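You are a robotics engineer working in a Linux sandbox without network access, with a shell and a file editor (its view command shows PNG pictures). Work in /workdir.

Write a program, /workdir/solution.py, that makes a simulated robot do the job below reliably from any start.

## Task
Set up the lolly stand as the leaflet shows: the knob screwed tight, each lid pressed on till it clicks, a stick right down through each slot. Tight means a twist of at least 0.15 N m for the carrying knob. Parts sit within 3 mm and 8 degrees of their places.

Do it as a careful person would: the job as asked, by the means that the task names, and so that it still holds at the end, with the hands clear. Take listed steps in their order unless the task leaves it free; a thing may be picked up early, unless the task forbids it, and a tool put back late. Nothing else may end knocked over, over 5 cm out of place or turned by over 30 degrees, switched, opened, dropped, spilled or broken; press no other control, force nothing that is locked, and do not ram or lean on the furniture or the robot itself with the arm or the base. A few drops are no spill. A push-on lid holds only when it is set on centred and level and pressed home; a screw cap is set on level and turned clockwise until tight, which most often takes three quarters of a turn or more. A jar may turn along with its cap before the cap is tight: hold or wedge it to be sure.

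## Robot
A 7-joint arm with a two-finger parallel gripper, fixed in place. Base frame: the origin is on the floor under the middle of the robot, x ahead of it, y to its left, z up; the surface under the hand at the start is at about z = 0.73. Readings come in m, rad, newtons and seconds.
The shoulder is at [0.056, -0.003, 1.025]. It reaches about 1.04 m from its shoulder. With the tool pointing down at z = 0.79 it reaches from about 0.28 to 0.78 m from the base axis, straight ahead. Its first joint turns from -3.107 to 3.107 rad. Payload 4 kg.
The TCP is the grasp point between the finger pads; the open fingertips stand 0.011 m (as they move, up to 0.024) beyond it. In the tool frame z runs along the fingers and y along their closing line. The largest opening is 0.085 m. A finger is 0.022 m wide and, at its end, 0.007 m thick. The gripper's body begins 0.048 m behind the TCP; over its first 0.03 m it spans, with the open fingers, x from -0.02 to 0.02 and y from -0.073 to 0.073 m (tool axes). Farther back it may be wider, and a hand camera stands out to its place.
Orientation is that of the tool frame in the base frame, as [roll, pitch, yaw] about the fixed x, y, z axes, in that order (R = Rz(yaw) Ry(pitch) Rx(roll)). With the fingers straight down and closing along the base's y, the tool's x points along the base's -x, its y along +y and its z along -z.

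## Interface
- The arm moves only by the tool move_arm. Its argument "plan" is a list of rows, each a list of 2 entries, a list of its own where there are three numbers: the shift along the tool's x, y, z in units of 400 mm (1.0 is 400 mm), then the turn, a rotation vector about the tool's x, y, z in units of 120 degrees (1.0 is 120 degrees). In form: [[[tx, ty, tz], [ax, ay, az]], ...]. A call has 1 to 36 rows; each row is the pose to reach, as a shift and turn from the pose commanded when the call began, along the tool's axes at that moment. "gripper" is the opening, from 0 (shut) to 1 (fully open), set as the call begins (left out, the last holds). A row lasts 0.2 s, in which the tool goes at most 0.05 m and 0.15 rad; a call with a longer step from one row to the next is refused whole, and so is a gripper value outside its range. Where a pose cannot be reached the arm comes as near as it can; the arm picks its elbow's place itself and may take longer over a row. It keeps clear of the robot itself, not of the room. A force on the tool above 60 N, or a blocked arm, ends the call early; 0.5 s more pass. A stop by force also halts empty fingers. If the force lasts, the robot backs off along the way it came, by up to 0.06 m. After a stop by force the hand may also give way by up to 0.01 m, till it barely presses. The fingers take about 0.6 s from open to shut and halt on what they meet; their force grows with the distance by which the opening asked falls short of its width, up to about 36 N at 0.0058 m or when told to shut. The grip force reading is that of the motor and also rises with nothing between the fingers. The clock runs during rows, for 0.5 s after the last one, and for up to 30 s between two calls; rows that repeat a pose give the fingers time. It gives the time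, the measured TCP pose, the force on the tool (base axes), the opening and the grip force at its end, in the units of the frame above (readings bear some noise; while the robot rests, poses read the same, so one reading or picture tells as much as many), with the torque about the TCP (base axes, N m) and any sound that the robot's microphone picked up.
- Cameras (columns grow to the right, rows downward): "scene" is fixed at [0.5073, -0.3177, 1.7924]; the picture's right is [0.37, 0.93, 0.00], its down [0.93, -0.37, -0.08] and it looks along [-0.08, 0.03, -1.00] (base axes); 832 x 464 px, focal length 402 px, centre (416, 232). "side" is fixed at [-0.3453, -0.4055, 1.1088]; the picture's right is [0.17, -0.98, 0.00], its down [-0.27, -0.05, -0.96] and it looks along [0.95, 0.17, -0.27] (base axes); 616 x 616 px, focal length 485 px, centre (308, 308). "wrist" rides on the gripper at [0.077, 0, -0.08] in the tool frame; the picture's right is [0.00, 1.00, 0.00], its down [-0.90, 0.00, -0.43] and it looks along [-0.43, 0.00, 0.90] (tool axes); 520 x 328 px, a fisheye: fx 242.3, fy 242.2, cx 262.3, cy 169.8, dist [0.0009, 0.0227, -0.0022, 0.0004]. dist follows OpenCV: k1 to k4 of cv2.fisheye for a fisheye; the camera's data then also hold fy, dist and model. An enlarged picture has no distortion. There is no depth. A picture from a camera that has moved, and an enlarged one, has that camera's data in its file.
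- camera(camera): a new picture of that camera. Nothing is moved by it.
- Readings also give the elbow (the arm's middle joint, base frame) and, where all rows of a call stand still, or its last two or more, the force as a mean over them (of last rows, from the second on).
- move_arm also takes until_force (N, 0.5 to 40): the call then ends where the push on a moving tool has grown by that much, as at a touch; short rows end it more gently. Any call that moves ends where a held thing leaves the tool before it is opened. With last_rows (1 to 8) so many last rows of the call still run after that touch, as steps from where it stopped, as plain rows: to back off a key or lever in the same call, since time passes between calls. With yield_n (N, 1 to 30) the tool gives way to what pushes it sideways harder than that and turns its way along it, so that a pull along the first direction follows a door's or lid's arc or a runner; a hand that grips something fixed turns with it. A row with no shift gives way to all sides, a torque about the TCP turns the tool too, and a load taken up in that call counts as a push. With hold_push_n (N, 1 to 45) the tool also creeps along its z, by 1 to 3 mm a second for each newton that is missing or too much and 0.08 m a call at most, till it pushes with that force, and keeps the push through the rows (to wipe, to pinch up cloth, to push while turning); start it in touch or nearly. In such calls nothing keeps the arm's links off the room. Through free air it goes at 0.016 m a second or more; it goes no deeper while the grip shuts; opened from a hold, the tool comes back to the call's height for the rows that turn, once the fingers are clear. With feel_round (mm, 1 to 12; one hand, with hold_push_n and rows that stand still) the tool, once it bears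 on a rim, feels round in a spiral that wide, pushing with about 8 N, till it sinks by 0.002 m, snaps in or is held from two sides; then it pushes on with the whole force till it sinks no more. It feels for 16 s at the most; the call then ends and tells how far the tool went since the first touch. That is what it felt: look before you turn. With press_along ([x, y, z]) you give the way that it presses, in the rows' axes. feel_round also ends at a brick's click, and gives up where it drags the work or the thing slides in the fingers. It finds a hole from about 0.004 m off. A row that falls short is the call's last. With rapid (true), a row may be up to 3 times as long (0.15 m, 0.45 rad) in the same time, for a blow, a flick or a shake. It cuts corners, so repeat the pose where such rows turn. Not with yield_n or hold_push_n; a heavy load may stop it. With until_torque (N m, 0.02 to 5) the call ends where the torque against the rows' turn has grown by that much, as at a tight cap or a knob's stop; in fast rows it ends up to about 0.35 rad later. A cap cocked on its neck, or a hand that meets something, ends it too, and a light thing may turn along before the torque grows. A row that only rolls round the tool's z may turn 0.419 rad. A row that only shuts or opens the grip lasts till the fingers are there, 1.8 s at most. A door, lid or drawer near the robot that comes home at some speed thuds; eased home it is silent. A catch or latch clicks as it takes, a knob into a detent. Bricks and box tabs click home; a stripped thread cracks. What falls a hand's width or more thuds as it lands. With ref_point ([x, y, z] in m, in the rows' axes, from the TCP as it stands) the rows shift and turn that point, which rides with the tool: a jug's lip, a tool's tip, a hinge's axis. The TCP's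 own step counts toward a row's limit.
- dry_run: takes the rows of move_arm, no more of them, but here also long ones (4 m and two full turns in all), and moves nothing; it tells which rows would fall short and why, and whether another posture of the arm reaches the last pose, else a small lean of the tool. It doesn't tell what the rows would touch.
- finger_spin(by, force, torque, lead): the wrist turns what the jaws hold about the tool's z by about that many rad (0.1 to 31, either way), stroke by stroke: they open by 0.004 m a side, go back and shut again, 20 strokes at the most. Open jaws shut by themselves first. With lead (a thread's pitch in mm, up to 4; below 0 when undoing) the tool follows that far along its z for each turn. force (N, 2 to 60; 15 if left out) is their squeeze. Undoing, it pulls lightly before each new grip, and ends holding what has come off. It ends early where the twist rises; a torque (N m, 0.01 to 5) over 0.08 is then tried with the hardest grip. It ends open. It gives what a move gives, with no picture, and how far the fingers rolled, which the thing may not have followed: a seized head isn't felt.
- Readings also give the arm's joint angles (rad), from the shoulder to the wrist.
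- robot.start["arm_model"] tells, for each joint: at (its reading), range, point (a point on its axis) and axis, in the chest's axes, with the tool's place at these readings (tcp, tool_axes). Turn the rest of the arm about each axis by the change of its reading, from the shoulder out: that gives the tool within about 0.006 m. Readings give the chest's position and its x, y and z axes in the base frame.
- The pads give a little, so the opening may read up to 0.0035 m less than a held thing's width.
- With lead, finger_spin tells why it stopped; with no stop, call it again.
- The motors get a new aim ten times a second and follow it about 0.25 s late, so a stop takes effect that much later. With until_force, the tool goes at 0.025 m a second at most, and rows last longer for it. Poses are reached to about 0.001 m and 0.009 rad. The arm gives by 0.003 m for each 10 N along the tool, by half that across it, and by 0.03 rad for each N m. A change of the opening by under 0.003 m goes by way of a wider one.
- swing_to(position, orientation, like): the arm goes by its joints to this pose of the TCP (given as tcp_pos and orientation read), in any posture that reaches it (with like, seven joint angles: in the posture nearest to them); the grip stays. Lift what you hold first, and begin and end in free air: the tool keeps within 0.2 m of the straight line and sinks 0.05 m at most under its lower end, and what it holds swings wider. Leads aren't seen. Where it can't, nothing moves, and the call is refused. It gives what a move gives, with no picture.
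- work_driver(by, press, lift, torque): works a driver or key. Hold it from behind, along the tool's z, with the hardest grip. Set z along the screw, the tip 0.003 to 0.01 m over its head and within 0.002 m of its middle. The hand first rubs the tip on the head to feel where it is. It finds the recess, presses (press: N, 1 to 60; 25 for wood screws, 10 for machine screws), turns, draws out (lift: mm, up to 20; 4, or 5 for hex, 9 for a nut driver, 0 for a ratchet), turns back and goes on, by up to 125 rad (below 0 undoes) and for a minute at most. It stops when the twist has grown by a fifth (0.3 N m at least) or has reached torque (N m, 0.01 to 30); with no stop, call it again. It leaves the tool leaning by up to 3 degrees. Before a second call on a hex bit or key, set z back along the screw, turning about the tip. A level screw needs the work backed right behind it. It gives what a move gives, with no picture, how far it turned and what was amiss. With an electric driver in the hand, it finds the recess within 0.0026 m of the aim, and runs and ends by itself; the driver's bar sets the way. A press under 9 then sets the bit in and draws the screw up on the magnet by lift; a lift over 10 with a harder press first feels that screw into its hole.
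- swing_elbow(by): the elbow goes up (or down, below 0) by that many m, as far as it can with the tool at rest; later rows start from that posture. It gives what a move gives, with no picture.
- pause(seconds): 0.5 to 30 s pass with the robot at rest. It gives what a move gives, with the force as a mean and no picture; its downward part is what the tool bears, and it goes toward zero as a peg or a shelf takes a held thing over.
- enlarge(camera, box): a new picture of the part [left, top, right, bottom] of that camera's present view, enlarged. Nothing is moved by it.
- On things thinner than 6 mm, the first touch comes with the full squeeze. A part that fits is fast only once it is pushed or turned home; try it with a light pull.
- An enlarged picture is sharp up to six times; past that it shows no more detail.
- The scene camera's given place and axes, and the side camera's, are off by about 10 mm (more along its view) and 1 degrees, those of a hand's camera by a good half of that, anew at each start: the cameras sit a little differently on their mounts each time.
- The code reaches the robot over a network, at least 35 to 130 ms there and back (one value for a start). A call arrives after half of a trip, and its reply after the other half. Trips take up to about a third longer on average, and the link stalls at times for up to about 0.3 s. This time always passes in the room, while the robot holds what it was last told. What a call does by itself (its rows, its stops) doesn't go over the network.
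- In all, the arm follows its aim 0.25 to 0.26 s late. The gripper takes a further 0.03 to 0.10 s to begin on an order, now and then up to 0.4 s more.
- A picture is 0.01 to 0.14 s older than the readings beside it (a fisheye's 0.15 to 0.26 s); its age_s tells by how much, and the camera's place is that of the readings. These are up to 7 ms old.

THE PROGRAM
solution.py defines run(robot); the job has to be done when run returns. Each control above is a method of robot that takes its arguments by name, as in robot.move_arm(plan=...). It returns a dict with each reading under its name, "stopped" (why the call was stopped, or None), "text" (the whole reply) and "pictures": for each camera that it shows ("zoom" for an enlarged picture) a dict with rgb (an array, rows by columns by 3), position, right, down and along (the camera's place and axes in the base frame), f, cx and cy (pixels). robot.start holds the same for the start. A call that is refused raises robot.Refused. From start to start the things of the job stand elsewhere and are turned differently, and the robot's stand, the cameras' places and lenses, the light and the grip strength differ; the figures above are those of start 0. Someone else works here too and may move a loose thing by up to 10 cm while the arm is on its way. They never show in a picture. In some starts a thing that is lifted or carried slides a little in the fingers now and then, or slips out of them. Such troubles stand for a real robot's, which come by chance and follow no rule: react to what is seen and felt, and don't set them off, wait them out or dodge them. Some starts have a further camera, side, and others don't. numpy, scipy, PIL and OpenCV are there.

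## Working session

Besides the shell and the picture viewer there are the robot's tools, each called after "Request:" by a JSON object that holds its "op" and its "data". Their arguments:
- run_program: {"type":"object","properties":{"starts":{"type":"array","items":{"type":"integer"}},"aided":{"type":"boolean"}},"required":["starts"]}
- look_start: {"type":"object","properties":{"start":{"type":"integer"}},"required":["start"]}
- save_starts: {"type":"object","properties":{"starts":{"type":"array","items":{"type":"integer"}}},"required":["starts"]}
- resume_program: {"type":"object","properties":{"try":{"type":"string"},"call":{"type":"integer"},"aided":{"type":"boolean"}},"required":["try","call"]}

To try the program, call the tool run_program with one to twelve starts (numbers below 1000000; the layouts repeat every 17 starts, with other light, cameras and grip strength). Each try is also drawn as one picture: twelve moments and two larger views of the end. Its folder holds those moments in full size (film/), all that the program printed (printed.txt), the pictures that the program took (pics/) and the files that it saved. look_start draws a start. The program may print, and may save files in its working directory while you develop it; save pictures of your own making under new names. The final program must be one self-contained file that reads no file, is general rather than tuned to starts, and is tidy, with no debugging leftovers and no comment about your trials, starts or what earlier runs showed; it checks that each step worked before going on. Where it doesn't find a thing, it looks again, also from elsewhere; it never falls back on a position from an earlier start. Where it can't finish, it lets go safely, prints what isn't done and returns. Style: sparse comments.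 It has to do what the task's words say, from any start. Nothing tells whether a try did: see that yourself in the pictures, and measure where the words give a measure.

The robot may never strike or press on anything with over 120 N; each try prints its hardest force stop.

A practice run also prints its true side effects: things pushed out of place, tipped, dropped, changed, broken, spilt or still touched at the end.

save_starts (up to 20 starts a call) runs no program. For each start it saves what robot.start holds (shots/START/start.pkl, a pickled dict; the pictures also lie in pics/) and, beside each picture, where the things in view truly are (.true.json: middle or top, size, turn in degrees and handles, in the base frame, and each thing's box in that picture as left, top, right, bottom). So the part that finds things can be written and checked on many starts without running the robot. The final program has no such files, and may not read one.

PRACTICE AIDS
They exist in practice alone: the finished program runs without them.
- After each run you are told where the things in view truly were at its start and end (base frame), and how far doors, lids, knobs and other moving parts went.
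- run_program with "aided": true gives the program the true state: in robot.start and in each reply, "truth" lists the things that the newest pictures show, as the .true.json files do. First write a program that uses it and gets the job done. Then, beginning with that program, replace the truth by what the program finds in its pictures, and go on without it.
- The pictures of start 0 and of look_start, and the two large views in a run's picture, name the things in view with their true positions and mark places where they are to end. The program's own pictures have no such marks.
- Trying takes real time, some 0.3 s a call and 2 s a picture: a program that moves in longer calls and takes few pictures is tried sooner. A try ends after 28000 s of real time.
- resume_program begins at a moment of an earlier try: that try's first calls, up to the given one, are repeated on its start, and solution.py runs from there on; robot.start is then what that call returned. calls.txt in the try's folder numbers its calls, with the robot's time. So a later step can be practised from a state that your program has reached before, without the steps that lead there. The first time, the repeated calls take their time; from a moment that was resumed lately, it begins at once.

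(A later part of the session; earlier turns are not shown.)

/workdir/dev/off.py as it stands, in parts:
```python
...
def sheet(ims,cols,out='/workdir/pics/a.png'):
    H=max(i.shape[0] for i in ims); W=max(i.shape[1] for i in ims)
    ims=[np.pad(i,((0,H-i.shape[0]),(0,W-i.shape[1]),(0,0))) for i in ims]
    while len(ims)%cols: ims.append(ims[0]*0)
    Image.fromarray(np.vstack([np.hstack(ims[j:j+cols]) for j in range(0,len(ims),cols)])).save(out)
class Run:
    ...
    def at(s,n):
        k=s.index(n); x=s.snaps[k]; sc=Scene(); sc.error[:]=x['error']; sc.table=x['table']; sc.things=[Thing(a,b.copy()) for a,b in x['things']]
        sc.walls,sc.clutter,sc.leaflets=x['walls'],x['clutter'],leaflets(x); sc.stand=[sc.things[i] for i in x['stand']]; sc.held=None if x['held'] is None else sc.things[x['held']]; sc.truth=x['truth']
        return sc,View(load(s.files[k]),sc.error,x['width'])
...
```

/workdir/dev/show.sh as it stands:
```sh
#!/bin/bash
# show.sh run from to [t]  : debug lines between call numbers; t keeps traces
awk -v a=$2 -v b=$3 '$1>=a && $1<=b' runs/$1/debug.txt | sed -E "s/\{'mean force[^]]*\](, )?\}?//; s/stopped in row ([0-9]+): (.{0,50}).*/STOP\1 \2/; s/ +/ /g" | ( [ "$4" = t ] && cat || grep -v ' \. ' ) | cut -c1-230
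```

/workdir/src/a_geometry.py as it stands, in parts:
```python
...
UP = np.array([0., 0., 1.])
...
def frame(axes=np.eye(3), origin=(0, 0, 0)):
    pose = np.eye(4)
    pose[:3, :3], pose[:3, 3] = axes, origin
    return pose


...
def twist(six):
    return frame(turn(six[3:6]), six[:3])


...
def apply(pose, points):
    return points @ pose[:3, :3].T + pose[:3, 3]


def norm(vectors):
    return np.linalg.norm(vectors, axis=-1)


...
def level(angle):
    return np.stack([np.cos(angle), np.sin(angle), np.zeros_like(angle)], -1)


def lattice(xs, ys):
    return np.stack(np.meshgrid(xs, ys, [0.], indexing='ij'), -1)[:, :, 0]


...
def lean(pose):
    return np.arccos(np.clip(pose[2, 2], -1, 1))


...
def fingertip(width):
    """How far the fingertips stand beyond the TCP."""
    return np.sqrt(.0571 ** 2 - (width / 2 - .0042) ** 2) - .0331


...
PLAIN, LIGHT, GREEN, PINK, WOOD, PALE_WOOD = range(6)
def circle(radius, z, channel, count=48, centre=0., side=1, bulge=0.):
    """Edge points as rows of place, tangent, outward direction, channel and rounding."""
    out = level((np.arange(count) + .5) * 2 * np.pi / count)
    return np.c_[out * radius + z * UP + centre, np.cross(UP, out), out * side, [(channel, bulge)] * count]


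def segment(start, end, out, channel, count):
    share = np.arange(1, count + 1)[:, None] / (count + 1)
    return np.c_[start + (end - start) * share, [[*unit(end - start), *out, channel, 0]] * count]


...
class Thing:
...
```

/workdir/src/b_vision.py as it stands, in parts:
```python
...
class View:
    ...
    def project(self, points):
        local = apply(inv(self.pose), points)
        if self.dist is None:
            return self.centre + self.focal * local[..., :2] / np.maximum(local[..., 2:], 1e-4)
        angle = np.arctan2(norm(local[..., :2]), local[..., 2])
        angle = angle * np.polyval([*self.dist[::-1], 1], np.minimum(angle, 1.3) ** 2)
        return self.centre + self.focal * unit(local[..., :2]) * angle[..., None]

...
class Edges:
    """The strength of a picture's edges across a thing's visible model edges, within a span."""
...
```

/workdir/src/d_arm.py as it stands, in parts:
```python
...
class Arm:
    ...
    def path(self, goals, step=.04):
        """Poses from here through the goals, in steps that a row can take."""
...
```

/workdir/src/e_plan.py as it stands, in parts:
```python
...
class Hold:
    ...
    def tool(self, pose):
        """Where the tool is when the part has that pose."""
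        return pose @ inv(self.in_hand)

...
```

```bash
cd /workdir && cat src/e_plan.py src/z_debug.py dev/off.py dev/ed.py
```

```text
# ---------------------------------------------------------------- planning

# width: between the pads; low: the pads' lowest corner over the part's foot; opening: to come and go with;
# turns: in how many turns it fits its seat; entry: how far over its seat it can first touch;
# headings (as indices) and tilts: how the hand may hold it.
Handling = namedtuple('Handling', 'width low opening turns entry headings tilts')
HEADINGS = np.arange(48) * np.pi / 24
TILTS = (0, .12, .25, .38, .5, .62, .75, -.15, -.3, -.45)
STEEP = tuple(side * tilt for side in (1, -1) for tilt in np.arange(.37, 1.95, .15))
FROM_ABOVE = (44, 46, 0, 2, 4, 20, 22, 24, 26, 28)
HANDLING = {'holder': Handling(.034, .0065, .048, 6, .0225, range(48), TILTS),
            'knob': Handling(.0315, .038, .046, 48, .007, range(48), (0,)),
            'mould': Handling(.0368, .0575, .05, 48, .052, range(48), TILTS),
            'lid': Handling(.044, .002, .054, 2, .0105, range(48), TILTS),
            'stick': Handling(.002, .096, .016, 2, .083, (0, 24), TILTS)}
RIGHTING = {'knob': Handling(.0315, .034, .046, 24, .01, FROM_ABOVE, STEEP),
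            'mould': Handling(.0368, .0585, .054, 24, .01, FROM_ABOVE, STEEP),
            'lid': Handling(.044, .002, .054, 24, .01, (46, 0, 2, 22, 24, 26), STEEP),
            'stick': Handling(.01, .103, .024, 2, .083, (12, 36), [tilt for tilt in STEEP if abs(tilt) < 1.2])}
UPENDING = Handling(.044, -.008, .054, 24, .01, range(0, 48, 2), (2.15, 2.25, 2.35, 2.45, -2.15, -2.25, -2.35, -2.45))


class Seat:
    """A place for a part, fixed to the thing that carries it."""

    def __init__(self, host, offset):
        self.host, self.offset = host, offset

    @property
    def pose(self):
        return self.host.pose @ self.offset


class Hold:
    """A part in the fingers: how it was gripped, how it sits there now, and where it can be put down."""

    def __init__(self, part, tool):
        self.part, self.handling, self.rest = part, handling_of(part), part.pose
        self.gripped = self.in_hand = inv(tool) @ part.pose
        self.gripped[1, 3] = 0
        self.parking = False

    def tool(self, pose):
        """Where the tool is when the part has that pose."""
        return pose @ inv(self.in_hand)

    def park(self, place, by):
        """Marks the part to be put down: on a new place, if there is one, turned about its own axis."""
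        self.parking = True
        if place:
            self.rest, self.gripped, self.in_hand = place.pose, self.gripped @ inv(by), self.in_hand @ inv(by)


def handling_of(part):
    return UPENDING if lean(part.pose) > 2.5 else (RIGHTING if part.fallen else HANDLING)[part.kind]


def grip_on(handling, heading, tilt):
    """The tool's pose in the frame of a part that it holds."""
    axes, sine, cosine = attitude(HEADINGS[heading], tilt), abs(np.sin(tilt)), abs(np.cos(tilt))
    low, bite = handling.low, .008
    if handling is RIGHTING['stick']:
        # A flat stick is pinched short of its round end, by the pads' corners that rest on the table.
        low, bite = low - .022 * sine, (.0025 - .011 * cosine) / sine
    contact = (low + bite * cosine + .011 * sine) * UP
    return frame(axes, contact - axes[:, 2] * (fingertip(handling.width) - bite))


class Planner:
    """Chooses grips and ways that the arm reaches and that keep the hand off everything else."""

    def __init__(self, arm, scene):
        self.arm, self.scene = arm, scene

    def costs(self, poses, opening, rise, part):
        """How awkward it is to come down to each of these poses."""
        hand, columns = hand_points(opening), self.scene.columns(part)
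        costs = np.array([max(self.arm.strain(pose), self.arm.strain(raised(pose, rise))) for pose in poses])
        for k in np.flatnonzero(np.isfinite(costs)):
            points = apply(poses[k], hand)
            near = columns[columns[:, 2] > points[:, 2].min() - .02]
            low = points[points[:, 2] < near[:, 2].max(initial=0) + .02]
            near = near[norm(near[:, :2] - poses[k][:2, 3]) < norm(low[:, :2] - poses[k][:2, 3]).max(initial=0) + .1]
            gaps = np.maximum(cdist(low[:, :2], near[:, :2]) - near[:, 3], low[:, 2:] - near[:, 2])
            heights = points[:, 2] - self.scene.table
            body_height = heights[hand[:, 2] < -.035].min()
            gaps = np.array([gaps.min(initial=.02), self.scene.wall_gap(points) / 2, body_height / 3])
            tilt = np.pi - lean(poses[k])
            costs[k] += ((.004 / gaps) ** 2).sum() + max(tilt, 3 * tilt - 1.5) + 300 * max(.002 - heights.min(), 0)
            if gaps.min() < .001 or heights.min() < -.002:
                costs[k] = np.inf
        return costs

    def table(self, part, pose, headings, rise):
        """The cost of each tilt and heading of the hand on a part at this pose."""
        handling = handling_of(part)
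        poses = [pose @ grip_on(handling, heading, tilt) for tilt in handling.tilts for heading in headings]
        table = np.full((len(handling.tilts), len(HEADINGS)), np.inf)
        table[:, list(headings)] = self.costs(poses, handling.opening, rise, part).reshape(len(table), -1)
        return table

    def taking(self, part):
        return self.table(part, part.pose, handling_of(part).headings, .04)

    def setting(self, part, seats):
        """The cost of each tilt and heading of the hand for setting a part into the best of the seats."""
        handling = handling_of(part)
        rolls = range(0, len(HEADINGS), len(HEADINGS) // handling.turns)
        headings = sorted({(heading + roll) % len(HEADINGS) for heading in handling.headings for roll in rolls})
        tables = [self.table(part, seat.pose, headings, handling.entry + .04) for seat in seats]
        return np.min([np.roll(table, roll, 1) for table in tables for roll in rolls] or [np.inf], 0)

    def in_order(self, parts):
        """Fallen parts first, then those with the least choice of grips, while most seats are free."""
        def rank(part):
            choice = np.exp(-self.taking(part)).sum()
            return not part.fallen, choice if choice > .3 else 1e3 - choice

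        return sorted(parts, key=rank)

    def grip(self, part, seats):
        """The grip that serves best both to take the part and to set it into one of the seats, if any does."""
        handling, setting = handling_of(part), self.setting(part, seats)
        total = self.taking(part) + setting
        if handling is RIGHTING['stick']:
            # Either end of a lying stick may serve as its top.
            pose, part.pose = part.pose, part.pose @ UPTURNED['stick']
            other = self.taking(part) + setting
            total, part.pose = (other, part.pose) if other.min() < total.min() else (total, pose)
        tilt, heading = np.unravel_index(total.argmin(), total.shape)
        log('grip', part.kind, part.origin, 'tilt', handling.tilts[tilt], 'heading', wrap(part.yaw + HEADINGS[heading]), 'cost', total.min())  #D
        return grip_on(handling, heading, handling.tilts[tilt]) if np.isfinite(total.min()) else None

    def seat(self, hold, seats):
        """The seat, and the turn in it, that the held part is best set into."""
        handling = hold.handling
        turns = [spun(yaw) for yaw in np.arange(handling.turns) * 2 * np.pi / handling.turns]
        costs = np.array([self.costs([hold.tool(seat.pose @ by) for by in turns], handling.opening,
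                                     handling.entry + .03, hold.part) for seat in seats])
        log('seat costs', costs.min(1))  #D
        if np.isinf(costs.min()):
            return None, None
        which, by = np.unravel_index(costs.argmin(), costs.shape)
        return seats[which], turns[by]

    def inland(self, pose):
        """The pose, moved off the walls so far that the hand can turn."""
        for wall in self.scene.walls:
            ends = apply(inv(wall) @ pose, np.array([(0, 0, 0), (0, 0, -WRIST_TO_TCP)]))[:, 0]
            pose = frame(origin=-wall[:3, 0] * max((ends + (.14, .08)).max(), 0)) @ pose
        return pose

    def way(self, goal, opening, held=None):
        """Goals that lead up, across at a height that clears everything, and down to the goal."""
        start, scene = self.arm.pose, self.scene
        points, columns = hand_points(opening), scene.columns(held)
        if held:
            points = np.vstack([points, apply(inv(start), held.outline())])
        height = max(start[2, 3], goal[2, 3])
        if apart(start, frame(goal[:3, :3], [*goal[:2, 3], start[2, 3]]), .04, .5):
            hanging = max(pose[2, 3] - apply(pose, points)[:, 2].min() for pose in (start, goal))
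            height = max(height, scene.table + .09 + hanging)
        least_gap = min(.04, *(scene.wall_gap(apply(pose, points)) - .003 for pose in (start, goal)))
        unbend = avoid_walls = False
        for _ in range(6):
            ends = [raised(pose, height - pose[2, 3]) for pose in (start, goal)]
            via = [frame(attitude(bearing(pose[:3, 1]) + np.pi / 2, 0), pose[:3, 3]) for pose in ends] if unbend else []
            way = [ends[0], *(map(self.inland, via or ends) if avoid_walls else via), ends[1]]
            path = self.arm.path(way, .015) or [start]
            swept = np.array([apply(pose, points) for pose in path])
            if not unbend and max(map(self.arm.bend, path)) > max(MOST_BEND, *map(self.arm.bend, ends)) + .03:
                log('unbend')  #D
                unbend = True
                continue
            if not avoid_walls and scene.wall_gap(swept) < least_gap:
                avoid_walls = True
                continue
            swept = swept[len(self.arm.path(way[:1], .015)):].reshape(-1, 3)
            swept = swept[swept[:, 2] < columns[:, 2].max(initial=0) + .018]
            near = cdist(swept[:, :2], columns[:, :2]) < columns[:, 3] + .012
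            lift = np.max((columns[:, 2] + .018 - swept[:, 2:])[near], initial=0)
            if lift < .002:
                break
            height += lift
        return [*way, goal]


import pickle, traceback, time
np.set_printoptions(precision=4, suppress=True, linewidth=220, legacy='1.25')
_D = dict(f=None, t=0, snaps=[], truth=[], n=0)
def log(*a):
    if _D['f'] is None: _D['f'] = open('debug.txt', 'w', buffering=1)
    print('%3d %6.1f' % (_D['n'], _D['t']), *[round(float(x), 4) if isinstance(x, (float, np.floating)) else x for x in a], file=_D['f'])
def trace(arm, n, options):
    r = arm.reply
    skip = ('stopped','text','time','tcp_pos','orientation','ft_force','moment','width','grasp_force','joint angles','elbow','chest position','chest axes','truth','pictures',"joints allow a turn about the tool's z of")
    log('    .', n, options, np.array(r['tcp_pos']), 'd', np.round((r['tcp_pos'] - arm.pose[:3, 3]) * 1e3, 1), 'F', r['ft_force'], 'M', r['moment'][2], 'w', r['width'], 'j', np.round(r['joint angles'], 1), (r['stopped'] or '')[:150], {k: v for k, v in r.items() if k not in skip and not k.startswith('stopped')} or '')
def change(a, b, about=None):
    R = np.eye(3) if about is None else about[:3, :3]
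    return 'shift %s turn %s' % (np.round((b[:3, 3] - a[:3, 3]) @ R * 1e3, 1), np.round(np.degrees(rotvec(b[:3, :3] @ a[:3, :3].T) @ R), 1))
def snap(job, view):
    T = job.scene.things
    _D['snaps'].append(dict(n=_D['n'], error=job.scene.error.copy(), table=job.scene.table, width=view.width, things=[(t.kind, t.pose.copy()) for t in T],
        stand=[T.index(t) for t in job.stand], held=T.index(job.hold.part) if job.hold else None, truth=_D['truth'], walls=job.scene.walls, clutter=job.scene.clutter, leaflets=job.scene.leaflets))
def compare(job, *things):
    names = dict(base='base', holder='holder', knob='knob', mould='lolly mould', lid='lid', stick='stick', rack='rack')
    for t in things:
        c = [x for x in _D['truth'] if names[t.kind] in x['name']]
        m = t.ball()[0]
        if c:
            x = min(c, key=lambda x: norm(m - x['centre']))
            if norm(m - x['centre']) < .03:
                per = dict(base=60, holder=60, lid=180, stick=180).get(t.kind)
                log('   vs truth', t.kind, np.round((m - x['centre']) * 1e3, 1), 'yaw', round(wrap(np.degrees(t.yaw) - x['yaw'], per), 1) if per else '', 'tilt', round(np.degrees(lean(t.pose)), 1), x['tilt'])
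DROPS = {}
def test_drop(job, way):
    hold, arm = job.hold, job.arm
    if DROPS.get(hold.part.kind) and job.to_do(hold.part.kind) in (_D.setdefault('when', np.random.default_rng().integers(1, 7)),) and hold.handling is HANDLING[hold.part.kind] and norm(hold.part.origin - hold.rest[:3, 3]) < .01:
        DROPS[hold.part.kind] -= 1
        way_ = unit(way[-2][:3, 3] - way[0][:3, 3]); h = np.random.default_rng().uniform(0, .03); log('TEST DROP', hold.part.kind, h)
        arm.move(way[0], frame(origin=way_ * h) @ way[0])
        try: arm.run([frame(origin=way_ * .04 * k) @ arm.pose for k in (1, 2)], gripper=(arm.width + .012) / .085); arm.grip(0)
        except Setback: arm.grip(0)
        job.carry_along()
class _Robot:
    def __init__(s, robot): s.r, s.start, s.Refused = robot, robot.start, robot.Refused
    def __getattr__(s, name):
        def call(**kw):
            r = getattr(s.r, name)(**kw); _D['n'] += 1; _D['t'] = r.get('time', _D['t'])
            if r.get('truth') and r.get('pictures'): _D['truth'] = r['truth']
            return r
        return call
_run = run
def run(robot):
    try: _run(_Robot(robot))
    except Exception:
        log(traceback.format_exc()); print(traceback.format_exc()[-300:])
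    finally:
        pickle.dump(_D['snaps'], open('snaps.pkl', 'wb')); log('cpu', time.process_time())
import sys,glob,json,pickle,time,re,numpy as np
np.set_printoptions(precision=4,suppress=True,linewidth=200)
from PIL import Image
VERB=[True]
def log(*a):
    if VERB[0]: print(*a)
for f in sorted(glob.glob('/workdir/src/[a-y]_*.py')): exec(compile(open(f).read(),f,'exec'))
def truth(s):
    return json.load(open(f'/workdir/shots/{s%17}/pics/000_scene.true.json'))['things']
def load(f):
    p=json.load(open(f[:-4]+'.json')); p['rgb']=np.array(Image.open(f).convert('RGB')); return p
def overlay(view,things,others=None,scale=1):
    im=cv2.resize(view.raw,None,fx=scale,fy=scale,interpolation=cv2.INTER_CUBIC)
    for t in things:
        e=Edges(view,t,things if others is None else others,.0015)
        for p,ok in zip(view.project(e.points),e.agreeing()):
            cv2.circle(im,tuple((((p+.5)*scale-.5)*16).astype(int)),16,(0,0,255) if ok else (255,0,0),-1,cv2.LINE_AA,4)
    return im
def sheet(ims,cols,out='/workdir/pics/a.png'):
    H=max(i.shape[0] for i in ims); W=max(i.shape[1] for i in ims)
    ims=[np.pad(i,((0,H-i.shape[0]),(0,W-i.shape[1]),(0,0))) for i in ims]
    while len(ims)%cols: ims.append(ims[0]*0)
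    Image.fromarray(np.vstack([np.hstack(ims[j:j+cols]) for j in range(0,len(ims),cols)])).save(out)
class Run:
    def __init__(s,d):
        s.d=d=(glob.glob(f'/workdir/runs/{d}') or glob.glob(f'/workdir/runs/{d}*'))[0]; s.snaps=pickle.load(open(d+'/snaps.pkl','rb'))
        s.files=sorted([f for f in glob.glob(d+'/pics/*.png') if not f.split('/')[-1].startswith('000') and 'scene' not in f and 'side' not in f],key=lambda f:int(f.split('/')[-1].split('_')[0]))
    def index(s,n): return [k for k,x in enumerate(s.snaps) if x['n']==n][0]
    def at(s,n):
        k=s.index(n); x=s.snaps[k]; sc=Scene(); sc.error[:]=x['error']; sc.table=x['table']; sc.things=[Thing(a,b.copy()) for a,b in x['things']]
        sc.walls,sc.clutter,sc.leaflets=x['walls'],x['clutter'],leaflets(x); sc.stand=[sc.things[i] for i in x['stand']]; sc.held=None if x['held'] is None else sc.things[x['held']]; sc.truth=x['truth']
        return sc,View(load(s.files[k]),sc.error,x['width'])
    def views(s,error,a=0,b=None): return [View(load(f),error,x['width']) for f,x in list(zip(s.files,s.snaps))[a:b]]

def leaflets(x):
    if 'leaflets' in x: return x['leaflets']
    L=x['leaflet']
    if not len(L): return []
    yaw=bearing(L[23,:3]-L[0,:3]); return [upright(L[0,:3]-turn(yaw*UP)@LEAFLET[0],yaw)]
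A,B,C,D,P,J,Z=['/workdir/src/'+f for f in ('a_geometry.py','b_vision.py','c_scene.py','d_arm.py','e_plan.py','f_job.py','z_debug.py')]
def sub(f,a,b):
    s=open(f).read()
    if s.count(a)!=1: print('FAILED',s.count(a),a[:70]); return
    open(f,'w').write(s.replace(a,b))
```

```bash
cd /workdir && bash dev/show.sh 025_start73 378 396 t | cut -c1-260; ls runs/025_start73/pics | tail -50 | head -30
```

```text
378 865.4 . 4 {} [ 0.6167 -0.1162 1.0131] d [ 0.1 1.6 -0.7] F [-0.2, 1.1, -0.2] M 0.0 w 0.0 j [-0.7 0.9 -0.4 0.9 -0.4 1.6 1.9] 
378 865.4 grip stick [ 0.6322 -0.0107 0.7319] tilt -0.82 heading 1.4495 cost 3.5806
379 868.4 . 10 {'gripper': 0.2823529411764706} [ 0.619 -0.1183 0.7843] d [ 0.3 2.9 -0.2] F [-0.1, -0.1, -0.9] M 0.0 w 0.0238 j [-0.7 1.2 -0.4 1.1 -0.3 1.2 2.1] 
380 868.4 located stick share 0.76 shift [ 1.8 -0.2 0. ] turn [-0. 0. -1.2]
380 868.4 vs truth stick [ 0.9 4.6 -4.1] yaw -0.1 tilt 90.0 85
381 870.6 . 5 {'until_force': 5} [ 0.6174 -0.1231 0.755 ] d [-0.9 -1.9 0.5] F [0.6, 0.8, 1.0] M 0.01 w 0.0238 j [-0.8 1.2 -0.4 1.1 -0.3 1.2 2.1] 
382 871.4 . 1 {} [ 0.6174 -0.1233 0.755 ] d [-0.9 -2.1 0.5] F [-0.2, 0.3, 0.7] M 0.0 w 0.0238 j [-0.8 1.2 -0.4 1.1 -0.3 1.2 2.1] 
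383 871.4 located stick share 0.97 shift [-0.5 -4.5 0. ] turn [-0. 0. -0.1]
383 871.4 vs truth stick [ 0.4 0.1 -4.1] yaw -0.2 tilt 90.0 85
384 873.4 . 4 {'gripper': 0.0} [ 0.6173 -0.1235 0.7552] d [-0.6 -0.4 0.2] F [-1.3, 0.8, 1.6] M 0.01 w 0.0099 j [-0.8 1.2 -0.4 1.1 -0.3 1.2 2.1] 
384 873.4 gripped 0.0099
384 873.4 seat costs [1.3421 1.3755 1.3584 1.5631 1.3625 inf]
385 875.9 . 8 {} [ 0.6184 -0.1214 0.9773] d [ 0.5 1.7 -1.7] F [-0.3, 0.0, 0.3] M 0.0 w 0.0099 j [-0.7 0.9 -0.4 1. -0.4 1.5 1.9] 
386 880.0 . 17 {} [0.5792 0.0429 0.9656] d [ 0.8 -0.3 -2.1] F [-0.7, -0.4, 0.1] M 0.01 w 0.0099 j [0.5 0.9 0.1 1.1 0.6 1.7 0.9] 
387 880.0 stand share 0.56 shift [-0.6 -9.4 -0. ] turn [ 0. -0. 1.5]
387 880.0 host lid share 0.85 shift [ 0.3 -0.4 0. ] turn [-0. -0. 0.]
387 880.0 seat costs [1.3424 1.3711 1.3543 1.4063 1.3586 inf]
388 883.1 . 5 {} [0.5765 0.0335 0.9672] d [-0.9 -0.1 -0.5] F [1.0, 0.7, 0.2] M 0.0 w 0.0099 j [0.5 0.9 0.1 1.1 0.6 1.7 0.9] 
389 883.1 stand share 0.62 shift [ 0.2 -0.1 -0. ] turn [ 0. -0. -0.]
389 883.1 host lid share 0.82 shift [0.1 0.3 0. ] turn [-0. -0. 0.]
390 886.7 . 8 {'until_force': 4} [0.5779 0.035 0.9411] d [0.2 1.3 0.4] F [-0.1, -0.7, -0.5] M 0.01 w 0.0099 j [0.5 0.9 0.1 1.1 0.6 1.6 0.9] 
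391 888.0 . 3 {} [0.5773 0.0337 0.9405] d [-0.4 0. -0.2] F [0.0, -0.7, 0.1] M 0.0 w 0.0099 j [0.5 0.9 0.1 1.1 0.6 1.6 0.9] 
392 893.8 . 26 {'until_force': 4} [0.5783 0.0338 0.8492] d [0.6 0.1 5.5] F [-0.1, 0.2, -0.6] M 0.01 w 0.0099 j [0.5 1. 0. 1.2 0.6 1.5 0.8] STOP26 the force on the tool changed by as much as was as
392 893.8 touch True [ 0.6216 0.1059 -2.4881]
393 895.5 . 4 {'gripper': 0.2823529411764706} [0.5782 0.0337 0.8491] d [-0.1 -0.1 -0.1] F [1.0, 0.2, -0.5] M -0.01 w 0.0239 j [0.5 1. 0. 1.2 0.6 1.5 0.8] 
394 896.8 . 3 {} [0.5781 0.0333 0.8838] d [-0.2 -0.5 -0.4] F [0.6, 0.8, 0.0] M 0.03 w 0.0239 j [0.5 1. 0. 1.2 0.6 1.5 0.8] 
394 896.8 grip stick [ 0.7131 -0.2354 0.7389] tilt 0.12 heading 0.0159 cost 0.9105
395 901.6 . 19 {'gripper': 0.18823529411764706} [ 0.71 -0.2352 0.8901] d [-1.2 0.2 0.1] F [0.0, 0.7, 0.2] M 0.01 w 0.0159 j [-0.4 1. 0. 0.8 -0.1 1.3 0.4] 
396 901.6 located stick share 0.39 shift [ 0.1 -0.6 -0. ] turn [ 0. 0. -0.1]
396 901.6 vs truth stick [0.2 0. 0.9] yaw -0.2 tilt 0.0 0
400_wrist.json
400_wrist.png
402_wrist.json
402_wrist.png
404_wrist.json
404_wrist.png
406_zoom.json
406_zoom.png
409_zoom.json
409_zoom.png
412_scene.json
412_scene.png
415_zoom.json
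415_zoom.png
418_zoom.json
418_zoom.png
422_zoom.json
422_zoom.png
424_zoom.json
424_zoom.png
431_zoom.json
431_zoom.png
434_zoom.json
434_zoom.png
439_zoom.json
439_zoom.png
450_zoom.json
450_zoom.png
453_zoom.json
453_zoom.png
```

```bash
cd /workdir && cat > dev/v73.py <<'E'
exec(open('dev/off.py').read())
r=Run('025_start73')
ims=[]
for n in (383,387,389,403,421,467):
    sc,v=r.at(n); ims.append(cv2.resize(v.raw,(500,500)))
    print(n,[(t['centre'],t['tilt'],t['yaw']) for t in sc.truth if 'stick' in t['name'] and 'rack' not in t['name']])
sheet(ims,3)
E
python dev/v73.py
```

```text
383 [([0.712, -0.172, 0.795], 0, 1.0), ([0.712, -0.204, 0.795], 0, 1.0), ([0.713, -0.236, 0.795], 0, 1.0), ([0.625, -0.072, 0.736], 85, 172.0), ([0.712, -0.3, 0.795], 1, 1.0), ([0.714, -0.332, 0.795], 0, 1.0)]
387 [([0.712, -0.172, 0.795], 0, 1.0), ([0.712, -0.204, 0.795], 0, 1.0), ([0.713, -0.236, 0.795], 0, 1.0), ([0.569, -0.012, 0.926], 135, 170.0), ([0.712, -0.3, 0.795], 1, 1.0), ([0.714, -0.332, 0.795], 0, 1.0)]
389 [([0.712, -0.172, 0.795], 0, 1.0), ([0.712, -0.204, 0.795], 0, 1.0), ([0.713, -0.236, 0.795], 0, 1.0), ([0.567, -0.021, 0.928], 135, 171.0), ([0.712, -0.3, 0.795], 1, 1.0), ([0.714, -0.332, 0.795], 0, 1.0)]
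403 [([0.712, -0.173, 0.795], 0, 1.0), ([0.712, -0.205, 0.795], 0, 1.0), ([0.698, -0.007, 0.915], 0, -9.0), ([0.572, -0.041, 0.737], 96, 130.0), ([0.714, -0.301, 0.795], 0, 1.0), ([0.714, -0.333, 0.795], 0, 1.0)]
421 [([0.712, -0.172, 0.795], 0, 1.0), ([0.712, -0.204, 0.795], 0, 1.0), ([0.694, -0.009, 0.799], 1, -8.0), ([0.572, -0.041, 0.737], 96, 130.0), ([0.713, -0.3, 0.795], 0, 1.0), ([0.611, 0.059, 0.913], 0, -9.0)]
467 [([0.657, -0.059, 0.913], 1, -8.0), ([0.673, 0.048, 0.799], 0, -10.0), ([0.694, -0.009, 0.799], 1, -8.0), ([0.572, -0.041, 0.737], 96, 130.0), ([0.597, -0.049, 0.799], 1, -8.0), ([0.614, 0.058, 0.799], 0, -9.0)]
```

View /workdir/pics/a.png

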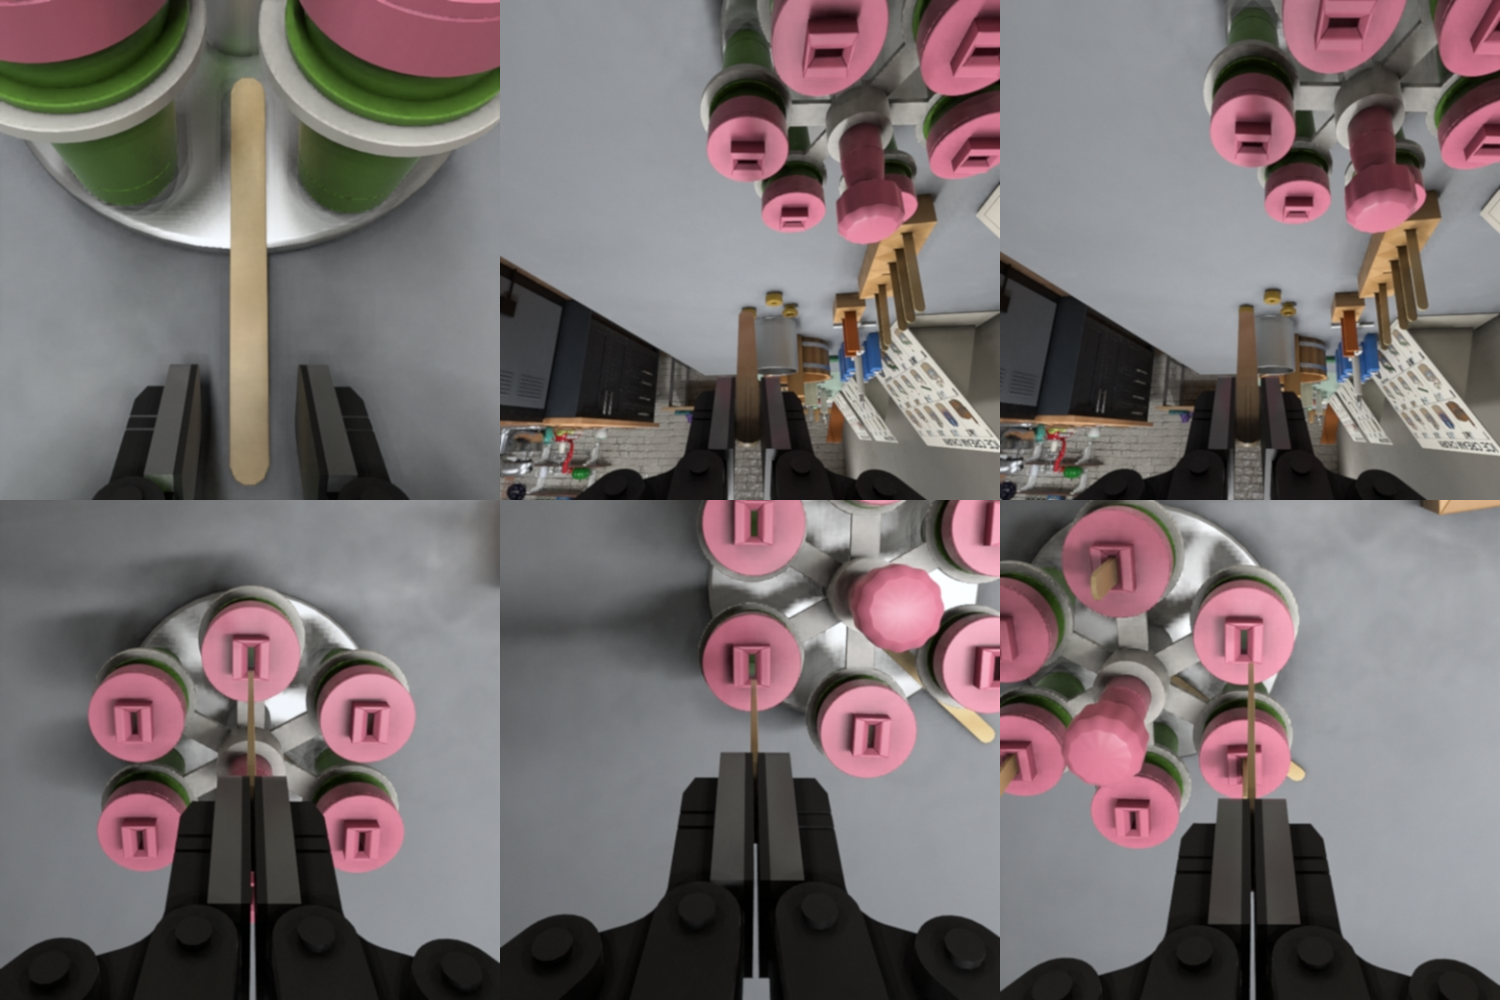

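```bash
cd /workdir && cat > dev/stickhand.py <<'E'
exec(open('dev/off.py').read())
import os
rows=[]
for d in sorted(glob.glob('/workdir/runs/0[12]*')):
    if not os.path.exists(d+'/snaps.pkl') or int(d.split('/')[-1][:3])<17: continue
    try: r=Run(d.split('/')[-1])
    except Exception as e: continue
    for x in r.snaps:
        if x['held'] is None or x['things'][x['held']][0]!='stick' or not x['truth']: continue
        pose=x['things'][x['held']][1]; m=apply(pose,.057*UP)
        c=[t for t in x['truth'] if 'stick' in t['name'] and 'rack' not in t['name']]
        if not c: continue
        t=min(c,key=lambda t:norm(m-t['centre']))
        dv=(t['centre']-m)*1e3
        rows.append((d.split('/')[-1],x['n'],x['width'],dv@pose[:3,:3],t['tilt'],np.degrees(lean(pose))))
print(len(rows))
for r in rows:
    if norm(r[3])>3 or r[2]>.005: print(r[0],r[1],r[2],np.round(r[3],1),r[4],round(r[5],1))
pickle.dump(rows,open('dev/stickhand.pkl','wb'))
E
python dev/stickhand.py; python - <<'E'
exec(open('/workdir/dev/off.py').read())
r=Run('025_start73')
for x in r.snaps:
    if x['n']>315 and x['n']<405:
        print(x['n'],[(t['centre'],t['yaw']) for t in x['truth'] if 'holder' in t['name']])
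E
```

```text
212
020_start40 462 0.0103 [1.6 0.5 0.4] 1 0.3
020_start42 665 0.01 [ -0.1 -11.1  10.1] 162 0.2
020_start42 673 0.01 [  0.3 -24.8  18. ] 144 0.3
020_start42 680 0.01 [  0.8 -26.5  19.1] 142 0.4
020_start42 688 0.01 [  0.2 -26.8  19. ] 141 0.2
020_start42 696 0.01 [  0.2 -26.7  18.6] 142 0.3
020_start42 704 0.01 [ -0.2 -27.1  18.9] 141 0.2
020_start42 712 0.01 [ -0.7 -21.5  16.8] 121 90.4
024_start38 419 0.0097 [ 0.1 -1.1 -0.4] 179 0.4
024_start39 353 0.0102 [ 0.9 -0.9 -0. ] 179 0.2
024_start43 383 0.0099 [ 0.3  1.9 21.9] 0 0.2
025_start73 387 0.0099 [ -0.8 -32.2  11.8] 135 0.2
025_start73 389 0.0099 [ -0.9 -31.6  12.1] 135 0.5
025_start78 303 0.0021 [ 3.8 -0.8 -0.1] 0 0.4
025_start83 318 0.002 [ 1.4  0.5 -2.8] 1 0.1
025_start83 350 0.0019 [ 2.2  0.8 -2.1] 1 0.4
025_start83 365 0.0019 [ 1.7  0.8 -2.7] 0 0.1
025_start83 381 0.0018 [ 1.9  1.2 -3. ] 1 0.4
025_start85 325 0.0023 [ 1.6  0.1 -2.5] 1 0.5
025_start85 339 0.002 [ 1.7 -0.4 -2.5] 1 0.2
025_start85 381 0.0019 [ 1.7  0.2 -2.6] 1 0.2
318 [([0.635, 0.009, 0.798], -70.0)]
320 [([0.635, 0.009, 0.798], -70.0)]
324 [([0.635, 0.009, 0.798], -70.0)]
330 [([0.635, 0.009, 0.798], -70.0)]
333 [([0.635, 0.009, 0.798], -70.0)]
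340 [([0.635, 0.009, 0.798], -70.0)]
343 [([0.635, 0.009, 0.798], -70.0)]
349 [([0.635, 0.009, 0.798], -70.0)]
351 [([0.635, 0.009, 0.798], -70.0)]
353 [([0.635, 0.009, 0.798], -70.0)]
356 [([0.635, 0.009, 0.798], -70.0)]
359 [([0.635, 0.009, 0.798], -70.0)]
365 [([0.635, 0.009, 0.798], -70.0)]
367 [([0.635, 0.009, 0.798], -70.0)]
369 [([0.635, 0.009, 0.798], -70.0)]
371 [([0.635, 0.009, 0.798], -70.0)]
374 [([0.635, 0.009, 0.798], -70.0)]
380 [([0.635, 0.009, 0.798], -70.0)]
383 [([0.635, 0.009, 0.798], -70.0)]
387 [([0.634, 0.001, 0.798], -69.0)]
389 [([0.634, 0.001, 0.798], -69.0)]
396 [([0.634, 0.001, 0.798], -69.0)]
399 [([0.634, 0.001, 0.798], -69.0)]
403 [([0.634, 0.001, 0.798], -69.0)]
```

```bash
cd /workdir && rm -rf dev/src_025 && cp -r src dev/src_025 && cat > dev/t_tip.py <<'E'
exec(open('dev/off.py').read())
def tip_edges(_):
    out = level(np.linspace(0, np.pi, 13))[:, [0, 2, 1]] * [1, 1, -1]
    tip = np.c_[out * .005 + .005 * UP, np.cross(out, [0, 1, 0]), out, [(PLAIN, 0)] * len(out)]
    return np.vstack([tip, *(segment(np.array([x, 0, .005]), np.array([x, 0, .05]), np.array([np.sign(x), 0, 0]), PLAIN, 6) for x in (-.005, .005))])
def support(view, pose, model):
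    steps = np.linspace(-.0008, .0008, 7)
    edges = Edges(view, Thing('stick', pose), [], .0015, model)
    return edges.support(lattice(steps, steps).reshape(-1, 3) @ pose[:3, :3].T).max() / max(len(edges.points), 1)
ims=[]
for name,n in [('020_start40',462),('020_start42',665),('020_start42',673),('020_start42',696),('024_start38',419),('024_start39',353),('024_start43',383),('025_start73',387),('025_start73',389)]:
    r=Run(name); sc,v=r.at(n); p=sc.held.pose
    m=apply(p,.057*UP); t=min([t for t in sc.truth if 'stick' in t['name'] and 'rack' not in t['name']],key=lambda t:norm(m-t['centre']))
    pinch=v.tool@frame(origin=(fingertip(.01)-.004)*UP)
    t0=time.time()
    pivs=np.arange(-1,1,.01); sl=np.arange(-.008,.03,.002)
    S=np.array([[support(v,pinch@twist(np.array([0,0,0,0,a,0]))@inv(pinch)@p@frame(origin=s*UP),tip_edges) for a in pivs] for s in sl])
    i,j=np.unravel_index(S.argmax(),S.shape)
    q=pinch@twist(np.array([0,0,0,0,pivs[j],0]))@inv(pinch)@p@frame(origin=sl[i]*UP)
    print(name,n,v.size,round(v.focal[0]),'best',round(np.degrees(pivs[j])),sl[i].round(3),S.max().round(2),'err',np.round((apply(q,.057*UP)-t['centre'])*1e3,1),t['tilt'],'at0',S[4,100].round(2),'piv only',round(np.degrees(pivs[S[4].argmax()])),S[4].max().round(2),round(time.time()-t0,1))
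    print('    ',np.round(S.max(1),2))
    im=v.raw.copy()
    for pose,c in ((p,(255,0,0)),(q,(0,0,255))):
        for px in v.project(apply(pose,tip_edges(0)[:,:3])): cv2.circle(im,tuple(px.astype(int)),1,c,-1)
    ims.append(cv2.resize(im,(500,500)))
sheet(ims,3)
E
python dev/t_tip.py
```

```text
020_start40 462 [520 520] 392 best 13 0.018 0.93 err [-5.9  2.  16. ] 1 at0 0.86 piv only 2 0.89 4.2
     [0.86 0.89 0.89 0.89 0.89 0.89 0.9  0.89 0.9  0.87 0.88 0.89 0.92 0.93 0.88 0.86 0.88 0.87 0.89]
020_start42 665 [520 520] 601 best 16 0.016 0.95 err [-1.   1.3  9.6] 162 at0 0.5 piv only 16 0.92 4.2
     [0.92 0.92 0.93 0.93 0.92 0.92 0.92 0.92 0.91 0.91 0.93 0.94 0.95 0.94 0.93 0.92 0.92 0.91 0.93]
020_start42 673 [520 520] 601 best 14 -0.002 0.93 err [ -7.5   9.2 -16.2] 144 at0 0.49 piv only 14 0.93 4.3
     [0.92 0.92 0.93 0.93 0.93 0.93 0.92 0.91 0.9  0.9  0.9  0.89 0.89 0.89 0.89 0.91 0.92 0.93 0.92]
020_start42 696 [520 520] 601 best 14 -0.008 0.91 err [ -7.6   9.7 -22.6] 142 at0 0.56 piv only 14 0.9 4.2
     [0.91 0.9  0.9  0.9  0.9  0.9  0.91 0.89 0.9  0.9  0.9  0.89 0.88 0.88 0.89 0.88 0.9  0.88 0.9 ]
024_start38 419 [520 520] 308 best -1 0.0 0.72 err [ 0.3 -0.7  0.5] 179 at0 0.72 piv only -1 0.72 4.2
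     [0.67 0.66 0.68 0.71 0.72 0.7  0.68 0.63 0.6  0.61 0.58 0.53 0.47 0.43 0.39 0.38 0.37 0.34 0.36]
024_start39 353 [520 520] 364 best -5 -0.006 1.0 err [-1.5 -2.5 -5.1] 179 at0 1.0 piv only -1 1.0 4.3
     [1.   1.   1.   1.   1.   1.   1.   1.   1.   1.   1.   0.99 0.98 0.92 0.9  0.85 0.8  0.81 0.8 ]
024_start43 383 [520 520] 302 best -3 0.02 0.99 err [ 1.4 -2.5 -1.3] 0 at0 0.68 piv only -23 0.93 4.3
     [0.88 0.91 0.93 0.91 0.93 0.94 0.96 0.97 0.97 0.96 0.95 0.96 0.98 0.99 0.99 0.98 0.96 0.97 0.96]
025_start73 387 [520 520] 347 best -43 -0.008 0.9 err [ 1.4  2.9 -1.6] 135 at0 0.06 piv only -41 0.87 4.3
     [0.9  0.89 0.88 0.87 0.87 0.87 0.87 0.86 0.85 0.85 0.84 0.82 0.8  0.79 0.78 0.77 0.77 0.77 0.77]
025_start73 389 [520 520] 347 best -43 -0.008 0.95 err [ 1.3  2.3 -1.9] 135 at0 0.03 piv only -41 0.94 4.3
     [0.95 0.95 0.95 0.94 0.94 0.93 0.91 0.9  0.89 0.87 0.86 0.84 0.82 0.8  0.79 0.78 0.77 0.77 0.77]
```

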